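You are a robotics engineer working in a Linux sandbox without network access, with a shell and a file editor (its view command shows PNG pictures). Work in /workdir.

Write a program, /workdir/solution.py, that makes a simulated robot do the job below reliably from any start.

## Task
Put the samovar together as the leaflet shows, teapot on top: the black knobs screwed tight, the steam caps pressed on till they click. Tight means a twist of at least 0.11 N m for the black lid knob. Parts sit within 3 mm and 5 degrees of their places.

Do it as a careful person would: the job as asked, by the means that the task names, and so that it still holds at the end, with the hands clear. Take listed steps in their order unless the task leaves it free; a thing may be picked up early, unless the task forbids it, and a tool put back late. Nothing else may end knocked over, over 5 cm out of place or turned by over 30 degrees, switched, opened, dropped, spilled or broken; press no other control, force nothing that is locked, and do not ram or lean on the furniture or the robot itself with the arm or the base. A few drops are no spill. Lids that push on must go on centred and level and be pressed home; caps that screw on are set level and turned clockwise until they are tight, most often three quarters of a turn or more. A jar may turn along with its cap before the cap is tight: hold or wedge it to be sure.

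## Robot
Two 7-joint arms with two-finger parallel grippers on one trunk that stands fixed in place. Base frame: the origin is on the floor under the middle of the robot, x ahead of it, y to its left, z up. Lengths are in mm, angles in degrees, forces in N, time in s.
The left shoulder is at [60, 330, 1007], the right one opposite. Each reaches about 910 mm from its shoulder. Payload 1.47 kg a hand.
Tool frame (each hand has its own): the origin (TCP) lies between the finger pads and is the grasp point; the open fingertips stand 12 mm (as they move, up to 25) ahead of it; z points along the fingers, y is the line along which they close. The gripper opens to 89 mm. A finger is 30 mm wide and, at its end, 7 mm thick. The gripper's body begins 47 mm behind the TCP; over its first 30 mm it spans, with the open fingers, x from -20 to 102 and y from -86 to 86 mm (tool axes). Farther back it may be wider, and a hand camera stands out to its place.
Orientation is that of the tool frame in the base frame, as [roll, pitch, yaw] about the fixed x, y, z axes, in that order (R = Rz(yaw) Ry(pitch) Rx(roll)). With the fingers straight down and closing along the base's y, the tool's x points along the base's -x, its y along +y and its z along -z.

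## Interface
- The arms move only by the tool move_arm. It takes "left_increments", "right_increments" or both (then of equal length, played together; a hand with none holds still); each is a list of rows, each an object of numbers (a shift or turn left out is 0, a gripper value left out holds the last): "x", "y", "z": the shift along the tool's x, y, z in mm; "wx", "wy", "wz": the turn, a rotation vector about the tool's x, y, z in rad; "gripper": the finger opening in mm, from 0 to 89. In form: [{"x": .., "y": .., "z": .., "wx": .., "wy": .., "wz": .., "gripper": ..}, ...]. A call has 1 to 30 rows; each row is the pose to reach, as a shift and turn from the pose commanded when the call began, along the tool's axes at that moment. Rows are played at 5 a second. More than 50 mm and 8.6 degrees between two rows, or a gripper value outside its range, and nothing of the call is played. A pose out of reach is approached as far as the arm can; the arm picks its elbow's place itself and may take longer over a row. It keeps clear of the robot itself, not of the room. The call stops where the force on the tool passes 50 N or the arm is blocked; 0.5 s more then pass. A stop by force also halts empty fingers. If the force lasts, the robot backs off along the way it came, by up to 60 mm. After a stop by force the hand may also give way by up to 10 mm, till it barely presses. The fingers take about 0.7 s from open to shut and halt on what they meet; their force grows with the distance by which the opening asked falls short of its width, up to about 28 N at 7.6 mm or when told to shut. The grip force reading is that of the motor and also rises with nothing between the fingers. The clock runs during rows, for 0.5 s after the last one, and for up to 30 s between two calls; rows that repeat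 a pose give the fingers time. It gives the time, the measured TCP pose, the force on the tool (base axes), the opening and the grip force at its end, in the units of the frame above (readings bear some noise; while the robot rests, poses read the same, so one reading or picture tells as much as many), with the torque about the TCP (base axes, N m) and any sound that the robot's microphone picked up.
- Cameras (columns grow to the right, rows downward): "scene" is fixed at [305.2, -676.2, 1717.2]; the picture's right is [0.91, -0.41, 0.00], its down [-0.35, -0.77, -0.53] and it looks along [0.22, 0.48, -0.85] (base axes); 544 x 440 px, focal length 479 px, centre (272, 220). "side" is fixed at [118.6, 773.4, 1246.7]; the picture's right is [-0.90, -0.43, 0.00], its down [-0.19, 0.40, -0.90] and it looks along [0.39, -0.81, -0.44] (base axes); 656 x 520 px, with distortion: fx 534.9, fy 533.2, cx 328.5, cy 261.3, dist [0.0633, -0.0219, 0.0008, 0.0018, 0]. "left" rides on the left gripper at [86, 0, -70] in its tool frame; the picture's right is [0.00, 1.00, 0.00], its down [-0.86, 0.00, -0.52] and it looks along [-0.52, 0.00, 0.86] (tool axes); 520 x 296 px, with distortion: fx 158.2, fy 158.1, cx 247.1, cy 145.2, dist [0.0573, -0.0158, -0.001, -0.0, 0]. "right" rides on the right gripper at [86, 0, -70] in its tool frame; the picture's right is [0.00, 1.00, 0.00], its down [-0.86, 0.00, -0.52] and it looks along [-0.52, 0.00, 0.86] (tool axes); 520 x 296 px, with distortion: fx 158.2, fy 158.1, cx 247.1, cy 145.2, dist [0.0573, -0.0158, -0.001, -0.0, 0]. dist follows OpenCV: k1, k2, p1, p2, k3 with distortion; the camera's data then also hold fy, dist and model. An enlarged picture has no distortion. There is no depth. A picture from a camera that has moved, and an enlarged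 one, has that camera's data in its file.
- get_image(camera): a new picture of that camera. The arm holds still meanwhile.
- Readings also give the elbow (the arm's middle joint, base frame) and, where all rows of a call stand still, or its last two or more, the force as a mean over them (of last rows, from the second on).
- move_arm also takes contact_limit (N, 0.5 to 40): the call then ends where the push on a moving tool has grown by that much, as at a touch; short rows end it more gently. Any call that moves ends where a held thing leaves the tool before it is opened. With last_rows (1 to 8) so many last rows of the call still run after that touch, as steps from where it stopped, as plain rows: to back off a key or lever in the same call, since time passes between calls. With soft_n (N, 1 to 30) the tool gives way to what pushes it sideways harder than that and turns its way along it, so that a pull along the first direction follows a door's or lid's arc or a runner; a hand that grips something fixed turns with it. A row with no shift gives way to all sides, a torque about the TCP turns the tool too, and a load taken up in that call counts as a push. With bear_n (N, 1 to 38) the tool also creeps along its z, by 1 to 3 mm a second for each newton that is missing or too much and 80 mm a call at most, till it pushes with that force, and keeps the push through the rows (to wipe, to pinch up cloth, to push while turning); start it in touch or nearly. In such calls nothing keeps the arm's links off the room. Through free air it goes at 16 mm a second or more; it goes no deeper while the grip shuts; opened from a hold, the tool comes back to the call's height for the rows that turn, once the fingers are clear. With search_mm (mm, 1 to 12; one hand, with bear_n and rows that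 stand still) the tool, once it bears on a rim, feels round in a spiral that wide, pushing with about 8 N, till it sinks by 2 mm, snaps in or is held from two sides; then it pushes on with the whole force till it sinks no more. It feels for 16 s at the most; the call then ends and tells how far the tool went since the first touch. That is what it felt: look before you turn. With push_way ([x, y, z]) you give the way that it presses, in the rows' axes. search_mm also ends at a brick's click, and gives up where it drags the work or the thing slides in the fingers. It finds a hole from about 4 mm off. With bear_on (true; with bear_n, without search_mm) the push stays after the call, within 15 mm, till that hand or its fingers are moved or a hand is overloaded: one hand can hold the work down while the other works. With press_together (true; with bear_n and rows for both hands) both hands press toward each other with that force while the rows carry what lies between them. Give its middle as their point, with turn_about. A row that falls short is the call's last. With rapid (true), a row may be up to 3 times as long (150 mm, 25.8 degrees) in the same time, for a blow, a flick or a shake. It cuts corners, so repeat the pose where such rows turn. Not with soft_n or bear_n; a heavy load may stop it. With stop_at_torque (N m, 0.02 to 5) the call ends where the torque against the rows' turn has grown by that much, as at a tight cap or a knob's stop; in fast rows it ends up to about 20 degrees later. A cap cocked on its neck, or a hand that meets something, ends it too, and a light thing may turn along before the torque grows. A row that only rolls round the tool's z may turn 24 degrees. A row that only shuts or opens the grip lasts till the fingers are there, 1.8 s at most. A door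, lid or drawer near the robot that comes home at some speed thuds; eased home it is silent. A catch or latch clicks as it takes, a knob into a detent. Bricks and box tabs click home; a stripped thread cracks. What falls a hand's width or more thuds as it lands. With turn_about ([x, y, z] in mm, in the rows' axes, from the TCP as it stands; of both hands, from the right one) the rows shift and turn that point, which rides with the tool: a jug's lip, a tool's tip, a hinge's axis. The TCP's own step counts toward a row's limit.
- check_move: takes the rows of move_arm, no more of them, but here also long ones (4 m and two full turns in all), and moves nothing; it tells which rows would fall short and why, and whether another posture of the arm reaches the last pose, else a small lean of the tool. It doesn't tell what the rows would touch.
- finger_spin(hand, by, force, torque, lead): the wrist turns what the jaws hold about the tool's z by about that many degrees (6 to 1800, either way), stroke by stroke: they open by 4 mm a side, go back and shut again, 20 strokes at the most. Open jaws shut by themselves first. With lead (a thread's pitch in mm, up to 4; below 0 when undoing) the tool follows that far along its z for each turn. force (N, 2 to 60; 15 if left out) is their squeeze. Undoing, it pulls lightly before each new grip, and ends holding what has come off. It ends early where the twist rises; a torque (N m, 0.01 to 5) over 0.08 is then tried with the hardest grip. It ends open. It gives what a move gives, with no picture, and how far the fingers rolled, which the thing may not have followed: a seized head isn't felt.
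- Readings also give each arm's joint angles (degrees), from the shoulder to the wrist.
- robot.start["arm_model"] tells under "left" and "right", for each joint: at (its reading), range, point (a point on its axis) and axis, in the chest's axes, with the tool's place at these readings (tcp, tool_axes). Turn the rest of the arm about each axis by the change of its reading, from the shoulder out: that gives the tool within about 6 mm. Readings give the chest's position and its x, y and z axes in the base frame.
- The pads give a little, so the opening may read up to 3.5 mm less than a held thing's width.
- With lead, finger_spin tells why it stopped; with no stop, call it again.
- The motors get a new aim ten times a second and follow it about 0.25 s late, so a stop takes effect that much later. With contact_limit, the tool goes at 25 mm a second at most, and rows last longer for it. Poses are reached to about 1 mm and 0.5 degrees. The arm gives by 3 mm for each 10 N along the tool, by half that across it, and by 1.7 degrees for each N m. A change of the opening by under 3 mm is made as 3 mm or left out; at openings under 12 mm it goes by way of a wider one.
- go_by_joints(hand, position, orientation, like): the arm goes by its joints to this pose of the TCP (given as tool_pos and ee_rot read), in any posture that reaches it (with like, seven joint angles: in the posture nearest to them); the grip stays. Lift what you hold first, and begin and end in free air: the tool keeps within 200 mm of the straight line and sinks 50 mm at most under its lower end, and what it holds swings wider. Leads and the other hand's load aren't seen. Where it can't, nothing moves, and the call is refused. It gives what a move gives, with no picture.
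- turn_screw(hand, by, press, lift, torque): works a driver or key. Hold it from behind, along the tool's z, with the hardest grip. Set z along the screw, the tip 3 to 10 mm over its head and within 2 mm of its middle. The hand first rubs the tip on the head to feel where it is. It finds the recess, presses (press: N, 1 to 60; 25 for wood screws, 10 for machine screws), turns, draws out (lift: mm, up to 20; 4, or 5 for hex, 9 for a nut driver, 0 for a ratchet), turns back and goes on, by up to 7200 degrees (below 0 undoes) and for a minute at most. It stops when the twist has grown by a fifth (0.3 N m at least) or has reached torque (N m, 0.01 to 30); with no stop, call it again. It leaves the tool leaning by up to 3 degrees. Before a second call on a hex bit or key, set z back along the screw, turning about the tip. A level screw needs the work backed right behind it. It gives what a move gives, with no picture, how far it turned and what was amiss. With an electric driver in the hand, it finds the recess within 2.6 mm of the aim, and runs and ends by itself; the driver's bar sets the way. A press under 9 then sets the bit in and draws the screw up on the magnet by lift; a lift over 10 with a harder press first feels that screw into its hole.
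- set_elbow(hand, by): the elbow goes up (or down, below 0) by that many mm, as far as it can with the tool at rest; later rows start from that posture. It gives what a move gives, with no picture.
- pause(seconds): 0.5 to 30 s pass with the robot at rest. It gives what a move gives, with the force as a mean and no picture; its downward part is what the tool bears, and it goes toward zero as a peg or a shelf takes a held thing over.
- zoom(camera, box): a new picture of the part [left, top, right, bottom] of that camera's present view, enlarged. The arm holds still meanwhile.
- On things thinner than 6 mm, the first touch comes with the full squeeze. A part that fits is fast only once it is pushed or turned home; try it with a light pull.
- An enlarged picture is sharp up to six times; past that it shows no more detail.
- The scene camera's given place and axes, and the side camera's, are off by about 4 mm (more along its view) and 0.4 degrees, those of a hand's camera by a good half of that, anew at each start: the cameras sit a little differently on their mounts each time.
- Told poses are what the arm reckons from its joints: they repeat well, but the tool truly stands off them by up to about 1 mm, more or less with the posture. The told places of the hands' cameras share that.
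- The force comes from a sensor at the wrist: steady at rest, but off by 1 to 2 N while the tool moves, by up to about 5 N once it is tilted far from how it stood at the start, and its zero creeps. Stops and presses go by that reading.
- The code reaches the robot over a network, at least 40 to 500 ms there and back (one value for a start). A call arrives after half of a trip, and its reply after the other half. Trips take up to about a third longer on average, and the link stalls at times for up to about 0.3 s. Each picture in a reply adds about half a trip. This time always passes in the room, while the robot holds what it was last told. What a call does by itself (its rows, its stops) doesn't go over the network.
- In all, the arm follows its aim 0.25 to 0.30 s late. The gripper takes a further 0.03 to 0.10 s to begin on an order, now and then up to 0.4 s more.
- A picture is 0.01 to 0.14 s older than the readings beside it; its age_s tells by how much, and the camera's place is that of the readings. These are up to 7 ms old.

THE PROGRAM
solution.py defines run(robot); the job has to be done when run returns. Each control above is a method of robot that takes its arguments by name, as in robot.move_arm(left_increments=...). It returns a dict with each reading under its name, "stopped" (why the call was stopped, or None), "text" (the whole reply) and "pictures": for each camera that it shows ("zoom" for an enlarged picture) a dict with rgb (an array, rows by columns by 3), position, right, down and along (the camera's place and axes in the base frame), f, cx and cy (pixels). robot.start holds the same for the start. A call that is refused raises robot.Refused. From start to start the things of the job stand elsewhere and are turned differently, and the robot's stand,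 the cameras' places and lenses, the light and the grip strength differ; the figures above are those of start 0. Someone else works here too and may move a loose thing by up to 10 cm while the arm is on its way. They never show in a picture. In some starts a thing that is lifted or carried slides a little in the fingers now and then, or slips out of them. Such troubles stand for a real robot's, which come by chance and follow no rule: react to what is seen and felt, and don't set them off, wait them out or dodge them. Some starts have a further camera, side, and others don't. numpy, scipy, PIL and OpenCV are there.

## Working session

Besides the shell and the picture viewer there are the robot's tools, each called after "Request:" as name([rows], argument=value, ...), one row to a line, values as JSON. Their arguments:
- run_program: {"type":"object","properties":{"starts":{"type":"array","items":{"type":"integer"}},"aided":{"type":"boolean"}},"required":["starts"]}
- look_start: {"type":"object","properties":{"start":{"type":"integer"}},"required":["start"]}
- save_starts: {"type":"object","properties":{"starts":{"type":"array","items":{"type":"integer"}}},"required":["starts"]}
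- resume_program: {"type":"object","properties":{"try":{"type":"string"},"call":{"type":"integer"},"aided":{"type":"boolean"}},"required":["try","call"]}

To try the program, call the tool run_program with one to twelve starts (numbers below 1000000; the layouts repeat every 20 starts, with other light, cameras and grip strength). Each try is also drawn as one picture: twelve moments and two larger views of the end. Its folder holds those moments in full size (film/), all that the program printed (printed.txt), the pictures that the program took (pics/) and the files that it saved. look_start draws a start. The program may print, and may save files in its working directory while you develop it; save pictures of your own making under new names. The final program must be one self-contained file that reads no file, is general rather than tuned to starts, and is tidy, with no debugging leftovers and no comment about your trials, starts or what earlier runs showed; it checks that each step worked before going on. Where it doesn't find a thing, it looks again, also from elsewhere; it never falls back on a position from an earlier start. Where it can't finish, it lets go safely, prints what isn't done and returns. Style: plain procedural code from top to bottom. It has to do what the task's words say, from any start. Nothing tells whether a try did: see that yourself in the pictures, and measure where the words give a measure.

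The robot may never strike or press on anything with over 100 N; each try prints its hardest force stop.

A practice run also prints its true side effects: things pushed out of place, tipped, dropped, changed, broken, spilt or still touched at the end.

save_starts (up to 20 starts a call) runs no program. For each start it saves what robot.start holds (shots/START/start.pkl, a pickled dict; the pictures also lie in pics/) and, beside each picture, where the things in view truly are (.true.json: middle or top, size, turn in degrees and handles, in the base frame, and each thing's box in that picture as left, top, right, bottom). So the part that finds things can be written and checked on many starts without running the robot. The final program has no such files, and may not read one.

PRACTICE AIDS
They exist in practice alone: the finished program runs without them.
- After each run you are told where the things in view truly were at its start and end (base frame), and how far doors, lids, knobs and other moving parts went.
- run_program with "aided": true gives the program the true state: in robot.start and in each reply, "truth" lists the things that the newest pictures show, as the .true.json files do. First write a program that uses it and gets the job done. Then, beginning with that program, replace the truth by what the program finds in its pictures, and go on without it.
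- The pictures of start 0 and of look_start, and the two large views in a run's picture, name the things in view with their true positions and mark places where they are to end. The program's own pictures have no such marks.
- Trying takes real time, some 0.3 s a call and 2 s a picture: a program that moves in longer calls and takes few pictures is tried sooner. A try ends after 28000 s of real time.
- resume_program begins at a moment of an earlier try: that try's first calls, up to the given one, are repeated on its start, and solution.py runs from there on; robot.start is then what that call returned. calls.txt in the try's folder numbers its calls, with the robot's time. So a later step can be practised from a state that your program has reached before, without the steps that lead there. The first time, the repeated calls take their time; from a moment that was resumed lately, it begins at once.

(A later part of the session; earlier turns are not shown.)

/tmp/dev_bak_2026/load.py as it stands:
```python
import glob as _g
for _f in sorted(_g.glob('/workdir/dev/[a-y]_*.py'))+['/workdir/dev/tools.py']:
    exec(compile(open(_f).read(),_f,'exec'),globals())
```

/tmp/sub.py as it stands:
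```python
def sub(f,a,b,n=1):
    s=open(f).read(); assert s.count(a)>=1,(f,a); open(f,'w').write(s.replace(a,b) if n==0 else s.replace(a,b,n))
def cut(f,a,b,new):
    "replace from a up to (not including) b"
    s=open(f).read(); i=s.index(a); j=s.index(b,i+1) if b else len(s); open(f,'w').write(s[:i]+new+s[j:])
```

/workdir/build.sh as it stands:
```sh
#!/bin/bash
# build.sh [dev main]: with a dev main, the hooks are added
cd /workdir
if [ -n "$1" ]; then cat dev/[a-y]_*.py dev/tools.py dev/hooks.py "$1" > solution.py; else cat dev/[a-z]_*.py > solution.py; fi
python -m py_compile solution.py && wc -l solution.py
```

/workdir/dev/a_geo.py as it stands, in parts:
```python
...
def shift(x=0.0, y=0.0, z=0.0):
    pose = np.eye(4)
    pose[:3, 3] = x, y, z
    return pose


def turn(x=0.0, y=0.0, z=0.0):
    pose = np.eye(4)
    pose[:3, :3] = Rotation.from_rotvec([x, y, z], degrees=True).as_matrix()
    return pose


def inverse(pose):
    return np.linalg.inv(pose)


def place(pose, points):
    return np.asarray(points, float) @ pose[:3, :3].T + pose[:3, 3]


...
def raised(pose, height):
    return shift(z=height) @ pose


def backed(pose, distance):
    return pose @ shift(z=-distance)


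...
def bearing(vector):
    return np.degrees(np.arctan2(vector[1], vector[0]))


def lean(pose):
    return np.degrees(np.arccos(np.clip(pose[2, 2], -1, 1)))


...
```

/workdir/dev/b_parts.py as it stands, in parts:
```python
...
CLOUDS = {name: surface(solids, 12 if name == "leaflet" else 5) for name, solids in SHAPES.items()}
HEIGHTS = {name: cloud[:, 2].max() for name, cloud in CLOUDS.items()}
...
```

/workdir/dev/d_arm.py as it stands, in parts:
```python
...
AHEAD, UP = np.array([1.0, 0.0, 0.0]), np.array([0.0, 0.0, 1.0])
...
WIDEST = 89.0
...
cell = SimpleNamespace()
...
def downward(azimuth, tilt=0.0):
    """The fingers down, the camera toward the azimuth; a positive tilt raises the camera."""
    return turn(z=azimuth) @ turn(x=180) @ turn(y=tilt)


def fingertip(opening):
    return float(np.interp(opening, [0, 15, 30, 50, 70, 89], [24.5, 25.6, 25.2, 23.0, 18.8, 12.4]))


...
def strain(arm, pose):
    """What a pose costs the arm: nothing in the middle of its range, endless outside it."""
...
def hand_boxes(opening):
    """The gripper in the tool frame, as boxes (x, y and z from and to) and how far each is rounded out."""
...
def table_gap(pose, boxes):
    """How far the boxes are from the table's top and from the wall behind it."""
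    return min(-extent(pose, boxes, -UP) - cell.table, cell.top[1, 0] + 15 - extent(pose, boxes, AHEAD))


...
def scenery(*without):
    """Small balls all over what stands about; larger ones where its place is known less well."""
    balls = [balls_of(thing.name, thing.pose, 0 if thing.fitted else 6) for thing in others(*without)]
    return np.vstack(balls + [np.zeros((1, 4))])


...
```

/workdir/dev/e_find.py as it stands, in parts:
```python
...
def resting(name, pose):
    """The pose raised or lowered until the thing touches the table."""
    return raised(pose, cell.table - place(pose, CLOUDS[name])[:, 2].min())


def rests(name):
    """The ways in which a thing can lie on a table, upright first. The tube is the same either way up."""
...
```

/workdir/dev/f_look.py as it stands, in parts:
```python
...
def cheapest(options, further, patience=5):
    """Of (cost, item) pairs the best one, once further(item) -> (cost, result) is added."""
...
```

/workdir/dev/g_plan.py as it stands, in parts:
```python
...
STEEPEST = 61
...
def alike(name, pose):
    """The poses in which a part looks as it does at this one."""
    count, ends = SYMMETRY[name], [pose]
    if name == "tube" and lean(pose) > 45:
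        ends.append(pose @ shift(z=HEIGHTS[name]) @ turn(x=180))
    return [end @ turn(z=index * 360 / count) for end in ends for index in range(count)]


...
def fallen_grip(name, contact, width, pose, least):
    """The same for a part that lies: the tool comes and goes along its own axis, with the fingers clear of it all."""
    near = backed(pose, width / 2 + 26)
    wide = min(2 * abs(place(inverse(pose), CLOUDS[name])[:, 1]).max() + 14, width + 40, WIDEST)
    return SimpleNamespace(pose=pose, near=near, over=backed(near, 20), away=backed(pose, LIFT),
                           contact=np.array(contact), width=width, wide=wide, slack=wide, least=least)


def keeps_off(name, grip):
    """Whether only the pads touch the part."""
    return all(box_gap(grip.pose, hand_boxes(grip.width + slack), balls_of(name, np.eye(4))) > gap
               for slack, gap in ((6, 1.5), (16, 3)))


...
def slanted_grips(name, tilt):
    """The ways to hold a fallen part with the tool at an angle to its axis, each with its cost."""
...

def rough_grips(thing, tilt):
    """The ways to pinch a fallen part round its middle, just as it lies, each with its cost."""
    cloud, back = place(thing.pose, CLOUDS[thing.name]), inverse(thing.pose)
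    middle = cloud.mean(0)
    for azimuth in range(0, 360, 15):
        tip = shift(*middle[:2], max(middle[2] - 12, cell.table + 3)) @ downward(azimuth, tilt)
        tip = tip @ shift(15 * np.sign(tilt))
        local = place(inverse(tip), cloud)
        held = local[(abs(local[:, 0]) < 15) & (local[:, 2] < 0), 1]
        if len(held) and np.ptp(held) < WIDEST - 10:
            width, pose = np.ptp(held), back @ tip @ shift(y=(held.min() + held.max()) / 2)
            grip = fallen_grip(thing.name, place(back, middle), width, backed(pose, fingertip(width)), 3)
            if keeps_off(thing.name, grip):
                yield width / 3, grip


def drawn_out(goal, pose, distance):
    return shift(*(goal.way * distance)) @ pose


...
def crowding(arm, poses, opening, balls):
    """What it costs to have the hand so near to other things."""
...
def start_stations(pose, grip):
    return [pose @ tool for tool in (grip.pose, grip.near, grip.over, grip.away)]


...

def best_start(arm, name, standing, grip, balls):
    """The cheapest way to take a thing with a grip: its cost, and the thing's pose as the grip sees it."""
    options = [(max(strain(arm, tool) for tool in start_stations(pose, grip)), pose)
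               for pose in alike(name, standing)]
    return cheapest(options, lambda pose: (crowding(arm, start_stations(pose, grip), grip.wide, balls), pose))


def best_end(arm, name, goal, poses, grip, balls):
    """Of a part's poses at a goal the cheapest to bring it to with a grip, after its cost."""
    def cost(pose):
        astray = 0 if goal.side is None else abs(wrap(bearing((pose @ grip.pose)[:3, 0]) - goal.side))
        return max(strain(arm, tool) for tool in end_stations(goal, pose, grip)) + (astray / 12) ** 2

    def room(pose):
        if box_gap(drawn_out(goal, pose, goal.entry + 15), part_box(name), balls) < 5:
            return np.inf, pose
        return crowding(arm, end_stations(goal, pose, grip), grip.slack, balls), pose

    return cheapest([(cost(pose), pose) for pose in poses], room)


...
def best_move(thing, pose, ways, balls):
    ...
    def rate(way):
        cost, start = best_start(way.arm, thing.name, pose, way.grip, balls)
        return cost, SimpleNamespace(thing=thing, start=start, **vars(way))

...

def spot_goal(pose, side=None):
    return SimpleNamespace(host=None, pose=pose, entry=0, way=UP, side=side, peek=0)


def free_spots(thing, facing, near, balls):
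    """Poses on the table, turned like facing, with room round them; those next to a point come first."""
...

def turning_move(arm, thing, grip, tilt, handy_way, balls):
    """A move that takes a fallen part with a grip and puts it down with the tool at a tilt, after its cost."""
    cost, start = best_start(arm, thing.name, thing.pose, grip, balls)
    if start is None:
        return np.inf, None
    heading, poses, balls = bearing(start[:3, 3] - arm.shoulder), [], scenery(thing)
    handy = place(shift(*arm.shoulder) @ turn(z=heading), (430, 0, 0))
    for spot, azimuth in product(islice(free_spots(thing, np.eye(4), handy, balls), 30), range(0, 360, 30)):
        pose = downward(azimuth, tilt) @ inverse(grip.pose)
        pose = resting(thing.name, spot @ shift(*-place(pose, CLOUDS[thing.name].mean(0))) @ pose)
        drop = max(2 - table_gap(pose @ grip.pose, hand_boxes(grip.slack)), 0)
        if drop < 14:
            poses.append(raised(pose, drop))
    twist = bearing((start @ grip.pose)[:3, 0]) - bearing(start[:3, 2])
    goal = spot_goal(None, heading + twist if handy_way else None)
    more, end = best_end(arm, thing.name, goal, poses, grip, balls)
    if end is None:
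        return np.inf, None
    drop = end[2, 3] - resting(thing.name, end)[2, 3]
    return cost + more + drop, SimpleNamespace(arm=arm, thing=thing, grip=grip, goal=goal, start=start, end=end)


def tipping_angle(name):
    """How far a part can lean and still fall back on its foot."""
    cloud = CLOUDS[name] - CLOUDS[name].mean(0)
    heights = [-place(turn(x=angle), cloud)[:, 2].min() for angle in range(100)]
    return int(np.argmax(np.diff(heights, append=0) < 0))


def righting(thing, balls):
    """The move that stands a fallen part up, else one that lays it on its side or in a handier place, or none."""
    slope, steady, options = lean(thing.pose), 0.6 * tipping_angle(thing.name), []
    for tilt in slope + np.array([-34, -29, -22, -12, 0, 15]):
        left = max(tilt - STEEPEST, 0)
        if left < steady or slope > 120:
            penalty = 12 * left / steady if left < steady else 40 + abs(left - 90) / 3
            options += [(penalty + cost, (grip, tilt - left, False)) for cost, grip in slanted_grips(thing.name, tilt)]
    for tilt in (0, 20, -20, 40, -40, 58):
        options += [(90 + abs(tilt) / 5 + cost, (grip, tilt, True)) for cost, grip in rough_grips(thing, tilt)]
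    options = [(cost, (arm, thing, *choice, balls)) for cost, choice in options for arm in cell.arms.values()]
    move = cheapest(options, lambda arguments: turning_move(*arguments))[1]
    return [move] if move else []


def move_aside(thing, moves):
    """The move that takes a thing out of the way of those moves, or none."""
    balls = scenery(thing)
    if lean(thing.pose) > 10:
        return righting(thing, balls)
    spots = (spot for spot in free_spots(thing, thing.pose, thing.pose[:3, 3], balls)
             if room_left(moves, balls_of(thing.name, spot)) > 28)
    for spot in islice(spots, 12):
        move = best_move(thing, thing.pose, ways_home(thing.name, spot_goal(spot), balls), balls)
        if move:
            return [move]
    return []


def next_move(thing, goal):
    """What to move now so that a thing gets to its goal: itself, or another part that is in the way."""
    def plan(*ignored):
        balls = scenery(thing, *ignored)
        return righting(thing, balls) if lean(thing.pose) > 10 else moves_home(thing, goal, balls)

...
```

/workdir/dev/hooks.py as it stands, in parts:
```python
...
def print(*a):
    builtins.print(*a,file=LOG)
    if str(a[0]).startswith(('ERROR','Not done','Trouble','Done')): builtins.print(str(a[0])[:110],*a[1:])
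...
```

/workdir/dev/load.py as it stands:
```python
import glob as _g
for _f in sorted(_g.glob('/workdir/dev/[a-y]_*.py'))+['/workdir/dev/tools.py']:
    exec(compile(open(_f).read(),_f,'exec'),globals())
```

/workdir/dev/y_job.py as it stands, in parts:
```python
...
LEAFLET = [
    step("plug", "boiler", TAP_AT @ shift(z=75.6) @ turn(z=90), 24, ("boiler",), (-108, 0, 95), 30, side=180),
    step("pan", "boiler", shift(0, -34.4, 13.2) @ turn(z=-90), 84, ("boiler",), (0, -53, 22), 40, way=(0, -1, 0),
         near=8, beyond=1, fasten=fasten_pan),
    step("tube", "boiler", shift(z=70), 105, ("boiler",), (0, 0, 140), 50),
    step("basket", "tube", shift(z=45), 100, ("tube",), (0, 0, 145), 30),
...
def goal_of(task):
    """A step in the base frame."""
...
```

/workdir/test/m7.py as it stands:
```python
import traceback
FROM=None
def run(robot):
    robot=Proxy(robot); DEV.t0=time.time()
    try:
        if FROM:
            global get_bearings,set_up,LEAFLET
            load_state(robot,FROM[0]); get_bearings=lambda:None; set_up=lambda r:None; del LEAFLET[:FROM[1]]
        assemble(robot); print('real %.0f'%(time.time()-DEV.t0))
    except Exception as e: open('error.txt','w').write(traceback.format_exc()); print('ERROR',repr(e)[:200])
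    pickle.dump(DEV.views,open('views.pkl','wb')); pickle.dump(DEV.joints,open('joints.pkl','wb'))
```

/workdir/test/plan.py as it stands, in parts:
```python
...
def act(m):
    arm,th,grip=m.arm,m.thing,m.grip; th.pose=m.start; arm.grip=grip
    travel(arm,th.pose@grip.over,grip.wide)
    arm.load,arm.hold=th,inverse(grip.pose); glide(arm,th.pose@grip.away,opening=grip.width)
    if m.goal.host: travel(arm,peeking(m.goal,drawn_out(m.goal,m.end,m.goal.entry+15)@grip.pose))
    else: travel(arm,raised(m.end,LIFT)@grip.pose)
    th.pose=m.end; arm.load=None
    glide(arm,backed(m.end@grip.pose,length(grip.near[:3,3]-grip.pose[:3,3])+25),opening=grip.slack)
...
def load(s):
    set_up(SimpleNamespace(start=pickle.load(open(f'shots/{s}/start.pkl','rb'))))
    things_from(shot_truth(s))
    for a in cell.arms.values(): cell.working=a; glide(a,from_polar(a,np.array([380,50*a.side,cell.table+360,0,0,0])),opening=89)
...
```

```bash
cd /workdir && cat > /tmp/e5.py <<'E'
exec(open('/tmp/sub.py').read())
f='dev/g_plan.py'
cut(f,'def rough_grips(','def drawn_out(','''def rough_grips(thing):
    """The ways to pinch a fallen part round its middle, just as it lies, each with its cost."""
    cloud, back = place(thing.pose, CLOUDS[thing.name]), inverse(thing.pose)
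    middle = cloud.mean(0)
    for azimuth, tilt in product(range(0, 360, 15), (0, 20, -20, 40, -40, 58)):
        tip = shift(*middle[:2], max(middle[2] - 12, cell.table + 3)) @ downward(azimuth, tilt)
        tip = tip @ shift(15 * np.sign(tilt))
        local = place(inverse(tip), cloud)
        held = local[(abs(local[:, 0]) < 15) & (local[:, 2] < 0), 1]
        if len(held) and np.ptp(held) < WIDEST - 10:
            width, pose = np.ptp(held), back @ tip @ shift(y=(held.min() + held.max()) / 2)
            grip = fallen_grip(thing.name, place(back, middle), width, backed(pose, fingertip(width)), 3)
            if keeps_off(thing.name, grip):
                yield abs(tilt) / 5 + width / 3, grip


''')
cut(f,'def turning_move(','def tipping_angle(','''def handy_spots(arm, thing, balls):
    """Free spots on the table; first those at an easy distance from the shoulder, toward the thing."""
    heading = bearing(thing.pose[:3, 3] - arm.shoulder)
    return free_spots(thing, np.eye(4), place(shift(*arm.shoulder) @ turn(z=heading), (430, 0, 0)), balls)


def laid_at(name, spot, attitude):
    return resting(name, shift(*spot[:3, 3] - place(attitude, CLOUDS[name].mean(0))) @ attitude)


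def turning_move(thing, lying, arm, grip, tilt, balls):
    """A move that takes a fallen part with a grip and puts it down with the tool at a tilt, after its cost."""
    cost, start = best_start(arm, thing.name, lying, grip, balls)
    if start is None:
        return np.inf, None
    goal, poses, balls = spot_goal(None), [], scenery(thing)
    for spot, azimuth in product(islice(handy_spots(arm, thing, balls), 30), range(0, 360, 30)):
        pose = laid_at(thing.name, spot, downward(azimuth, tilt) @ inverse(grip.pose))
        drop = max(2 - table_gap(pose @ grip.pose, hand_boxes(grip.width)), 0)
        if drop < 14:
            poses.append(raised(pose, drop))
    more, end = best_end(arm, thing.name, goal, poses, grip, balls)
    if end is None:
        return np.inf, None
    drop = end[2, 3] - resting(thing.name, end)[2, 3]
    return cost + more + drop, SimpleNamespace(arm=arm, thing=thing, grip=grip, goal=goal, start=start, end=end)


''')
cut(f,'def righting(','def move_aside(','''def standing_move(thing, lying, balls):
    """The best move that stands a lying part up or lays an upturned one on its side, or None."""
    slope, steady, options = lean(lying), 0.6 * tipping_angle(thing.name), []
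    for tilt in slope + np.array([-34, -29, -22, -12, 0, 15]):
        left = max(tilt - STEEPEST, 0)
        if left < steady or slope > 120:
            penalty = 12 * left / steady if left < steady else 40 + abs(left - 90) / 3
            options += [(penalty + cost, (arm, grip, tilt - left))
                        for cost, grip in slanted_grips(thing.name, tilt) for arm in cell.arms.values()]
    return cheapest(options, lambda choice: turning_move(thing, lying, *choice, balls))[1]


def righting(thing, balls):
    """The move that stands a fallen part up, else one that lays it where that can be done, or none."""
    def carry(choice):
        arm, grip = choice
        cost, end = best_end(arm, thing.name, goal, [goal.pose], grip, scenery(thing))
        return cost, SimpleNamespace(arm=arm, thing=thing, grip=grip, goal=goal, start=thing.pose, end=end)

    move = standing_move(thing, thing.pose, balls)
    if move:
        return [move]
    options = [(cost + start_cost(arm, thing.pose, grip, balls), (arm, grip))
               for cost, grip in rough_grips(thing) for arm in cell.arms.values()]
    cost, (arm, _) = min(options, key=lambda option: option[0], default=(np.inf, (None, None)))
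    spots = islice(handy_spots(arm, thing, scenery(thing)), 0, 120, 3) if cost < np.inf else ()
    for spot, angle in product(spots, (0, 70, -70)):
        angle += bearing(spot[:3, 3] - arm.shoulder) - bearing(thing.pose[:3, 2])
        goal = spot_goal(laid_at(thing.name, spot, turn(z=angle) @ thing.pose))
        move = cheapest(options, carry)[1]
        if move and standing_move(thing, goal.pose, scenery(thing)):
            return [move]
    return []


''')
cut(f,'def best_start(','def best_end(','''def start_cost(arm, pose, grip, balls):
    stations = start_stations(pose, grip)
    cost = max(strain(arm, tool) for tool in stations)
    return cost if cost == np.inf else cost + crowding(arm, stations, grip.wide, balls)


def best_start(arm, name, standing, grip, balls):
    """The cheapest way to take a thing with a grip: its cost, and the thing's pose as the grip sees it."""
    options = [(max(strain(arm, tool) for tool in start_stations(pose, grip)), pose)
               for pose in alike(name, standing)]
    return cheapest(options, lambda pose: (crowding(arm, start_stations(pose, grip), grip.wide, balls), pose))


''')
sub(f,'''def spot_goal(pose, side=None):
    return SimpleNamespace(host=None, pose=pose, entry=0, way=UP, side=side, peek=0)''','''def spot_goal(pose):
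    return SimpleNamespace(host=None, pose=pose, entry=0, way=UP, side=None, peek=0)''')
E
python /tmp/e5.py; export OMP_NUM_THREADS=1; (K=16 timeout 570 python test/right.py plug basket cap > /tmp/r1.txt 2>&1 &  K=10 timeout 570 python test/right.py knob teapot > /tmp/r2.txt 2>&1; wait); cut -c1-200 /tmp/r1.txt /tmp/r2.txt
```

```text
plug rests [0, 100, 180] tip 12
   100 4 4 100,4 100,4 100,4 5 100,4 100,4 100,4 5 4 100,4 100,5 100,4 100,5 100,5 61s
basket rests [0, 88, 180] tip 16
   88 0 NONE(234,-48) 0 88,0 0 88,0 88,0 4 0 88,0 0 0 0 5 4 0 62s
cap rests [0, 89, 144, 180] tip 47
   89 17 17 0 16 17 17 17 17 17 17 89,0 89,17 17 89,17 89,17 0 67s
knob rests [0, 72, 89, 180] tip 23
   72 72,0 0 0 0 0 10 72,0 0 0 0 57s
   89 89,7 89,7 89,7 0 89,0 0 0 89,7 89,0 89,0 81s
teapot rests [0, 70, 70, 116, 116, 180] tip 40
   70 0 0 0 8 0 0 0 0 0 0 62s
   70 9 0 0 0 0 0 0 0 8 0 70s
   116 21 NONE(-153,-45) NONE(-76,-180) NONE(-220,-245) 116,21 21 NONE(-106,-209) 21 21 NONE(-23,-238) 24s
   116 NONE(-119,-223) 21 NONE(-78,-281) 21 116,21 a21 NONE(-97,-137) a21 NONE(-6,-247) NONE(-7,-147) 32s
```

```bash
cd /workdir && cat > /tmp/e6.py <<'E'
exec(open('/tmp/sub.py').read())
f='dev/g_plan.py'
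cut(f,'def start_cost(','def best_end(','''def best_start(arm, poses, grip, balls):
    """Of the poses in which a part may be thought to stand the cheapest to take it in with a grip, after its cost."""
    options = [(max(strain(arm, tool) for tool in start_stations(pose, grip)), pose) for pose in poses]
    return cheapest(options, lambda pose: (crowding(arm, start_stations(pose, grip), grip.wide, balls), pose))


''')
sub(f,'best_start(way.arm, thing.name, pose, way.grip, balls)','best_start(way.arm, alike(thing.name, pose), way.grip, balls)')
sub(f,'best_start(arm, thing.name, lying, grip, balls)','best_start(arm, alike(thing.name, lying), grip, balls)')
sub(f,'start_cost(arm, thing.pose, grip, balls)','best_start(arm, [thing.pose], grip, balls)[0]')
E
python /tmp/e6.py; cat > test/nearby.py <<'E'
"""fallen parts right next to the boiler"""
__name__='x'
exec(open('test/plan.py').read())
for name in sys.argv[1:]:
    R=rests(name); rest=R[1]; out=[]; t0=time.time()
    for k in range(int(os.environ.get('K',12))):
        rng=np.random.default_rng(k); load(int(rng.integers(20)))
        c=[t for t in cell.things if t.name==name]
        if not c: continue
        th=c[0]
        for task in LEAFLET:
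            if task.name==name: break
            c=[t for t in cell.things if t.name==task.name and not t.fitted]
            o=c[0] if c else SimpleNamespace(name=task.name,missing=False,seated=False)
            o.pose=goal_of(task).pose; o.fitted=True
            if not c: cell.things.append(o)
        while True:
            a=rng.uniform(0,6.28); r=rng.uniform(60,125)
            spot=cell.boiler.pose[:3,3]+(r*np.cos(a),r*np.sin(a),0)
            if name=='plug': spot=cell.boiler.pose[:3,3]+(-108,0,0)+np.r_[rng.normal(0,30,2),0]
            p=resting(name,shift(*spot)@turn(z=rng.uniform(0,360))@rest@shift(*-CLOUDS[name].mean(0)))
            c=place(p,CLOUDS[name])
            if cKDTree(scenery(th)[:,:3]).query(c)[0].min()>3 and (abs(c[:,:2]-cell.boiler.pose[:2,3]).max(1)>54).all(): break
        th.pose=p; n=0; s=''
        try:
            while lean(th.pose)>10 and n<4:
                m=next_move(th,goal_of(task)); act(m); n+=1
                if m.thing is not th: s+='a'; continue
                L=lean(m.end); s+='%d,'%L
                best=R[0] if L<tipping_angle(name) else min(R[1:],key=lambda r:abs(lean(r)-L))
                th.pose=resting(name,shift(*m.end[:3,3])@turn(z=bearing(m.end[:3,2]))@best) if lean(best)>5 else resting(name,shift(*m.end[:3,3]))
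            out.append(s[:-1] if lean(th.pose)<10 else s+'LOOP')
        except Trouble as e: out.append(s+('ROUTE' if 'way' in str(e) else 'NONE')+'(%d,%d)'%tuple(spot[:2]-cell.boiler.pose[:2,3]))
    print(name,int(lean(rest)),' '.join(out),'%.0fs'%(time.time()-t0),flush=True)
E
export OMP_NUM_THREADS=1; (K=20 timeout 570 python test/nearby.py plug strainer > /tmp/r1.txt 2>&1 &  K=20 timeout 570 python test/nearby.py knob cap > /tmp/r2.txt 2>&1; wait); cut -c1-400 /tmp/r1.txt /tmp/r2.txt
```

```text
plug 100 100,4 4 100,4 4 100,4 4 4 100,4 100,4 100,5 NONE(-99,-7) 100,4 100,4 NONE(-105,39) NONE(-77,-26) 100,4 NONE(-91,-10) 100,4 4 4 89s
knob 72 0 72,0 0 72,0 72,0 NONE(33,-87) 72,0 NONE(87,-66) NONE(80,-6) 72,10 0 72,11 72,11 72,0 72,0 NONE(32,-75) 0 a72,0 72,10 72,0 275s
cap 89 89,17 89,17 89,16 89,17 89,7 NONE(33,-87) 89,17 NONE(87,-66) NONE(80,-6) 89,17 0 89,17 NONE(68,-23) 89,17 89,17 NONE(32,-75) 0 a89,17 NONE(-16,-76) NONE(69,-35) 253s
```

```bash
cd /workdir && cat > /tmp/e7.py <<'E'
exec(open('/tmp/sub.py').read())
f='dev/g_plan.py'
sub(f,'''    """The ways to pinch a fallen part round its middle, just as it lies, each with its cost."""
    cloud, back = place(thing.pose, CLOUDS[thing.name]), inverse(thing.pose)
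    middle = cloud.mean(0)
    for azimuth, tilt in product(range(0, 360, 15), (0, 20, -20, 40, -40, 58)):
''','''    """The ways to pinch a fallen part just as it lies, each with its cost."""
    cloud, back = place(thing.pose, CLOUDS[thing.name]), inverse(thing.pose)
    for share, azimuth, tilt in product((0.5, 0.15, 0.85), range(0, 360, 15), (0, 20, -20, 40, -40, 55, 65)):
        middle = place(thing.pose, (0, 0, share * HEIGHTS[thing.name]))
''')
sub(f,'yield abs(tilt) / 5 + width / 3, grip','yield abs(tilt) / 5 + width / 3 + abs(share - 0.5) * 30, grip')
E
python /tmp/e7.py; export OMP_NUM_THREADS=1; (K=20 timeout 570 python test/nearby.py plug  > /tmp/r1.txt 2>&1;  K=10 timeout 400 python test/right.py teapot >> /tmp/r1.txt 2>&1 &  K=20 timeout 570 python test/nearby.py cap > /tmp/r2.txt 2>&1; wait); cut -c1-400 /tmp/r1.txt /tmp/r2.txt
```

```text
Still running in the background as job /tmp/bash_jobs.1000/d0cf10cda7ed (pid 7070).
```

```bash
cut -c1-400 /tmp/r1.txt /tmp/r2.txt
```

```text
plug 100 100,4 4 100,4 4 100,4 4 4 100,4 100,4 100,5 NONE(-99,-7) 100,4 100,5 100,4 NONE(-77,-26) 100,4 NONE(-91,-10) 100,4 4 4 247s
teapot rests [0, 70, 70, 116, 116, 180] tip 40
   70 0 0 0 8 0 0 0 0 0 0 75s
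   70 9 0 0 0 0 0 0 0 8 0 74s
   116 21 116,21 116,21 116,21 116,21 21 116,21 21 21 116,21 73s
   116 116,21 21 116,116,21 21 116,21 116,21 116,21 116,116,21 116,116,21 116,116,21 110s
cap 89 89,17 89,17 89,16 89,17 89,7 NONE(33,-87) 89,16 NONE(87,-66) NONE(80,-6) 89,17 0 89,17 NONE(68,-23) 89,17 89,17 NONE(32,-75) 0 a89,17 NONE(-16,-76) NONE(69,-35) 521s
```

```bash
cd /workdir && ./build.sh test/m7.py && OMP_NUM_THREADS=1 timeout 500 python test/plan.py 0 3 7 9 14 18 2>&1 | cut -c1-200
```

```text
2199 solution.py
0 [645. -60.] pan:r-12->0,-168 | gap 14 slowest 2s all 27s
3 [495. -60.] pan:r12->0,-208 | gap 12 slowest 2s all 35s
7 [445. -10.] teapot lid:r-8->-88,-204 pan:r-12->0,-168 | gap 9 slowest 1s all 43s
9 [ 595. -110.] teapot:r0->-136,-341 | gap 9 slowest 3s all 39s
14 [595. -60.] teapot lid:r0->-108,-136 pan:r24->20,-188 | gap 3 slowest 1s all 30s
18 [545.  90.] pan:r24->-220,-8 | gap 9 slowest 2s all 31s
```

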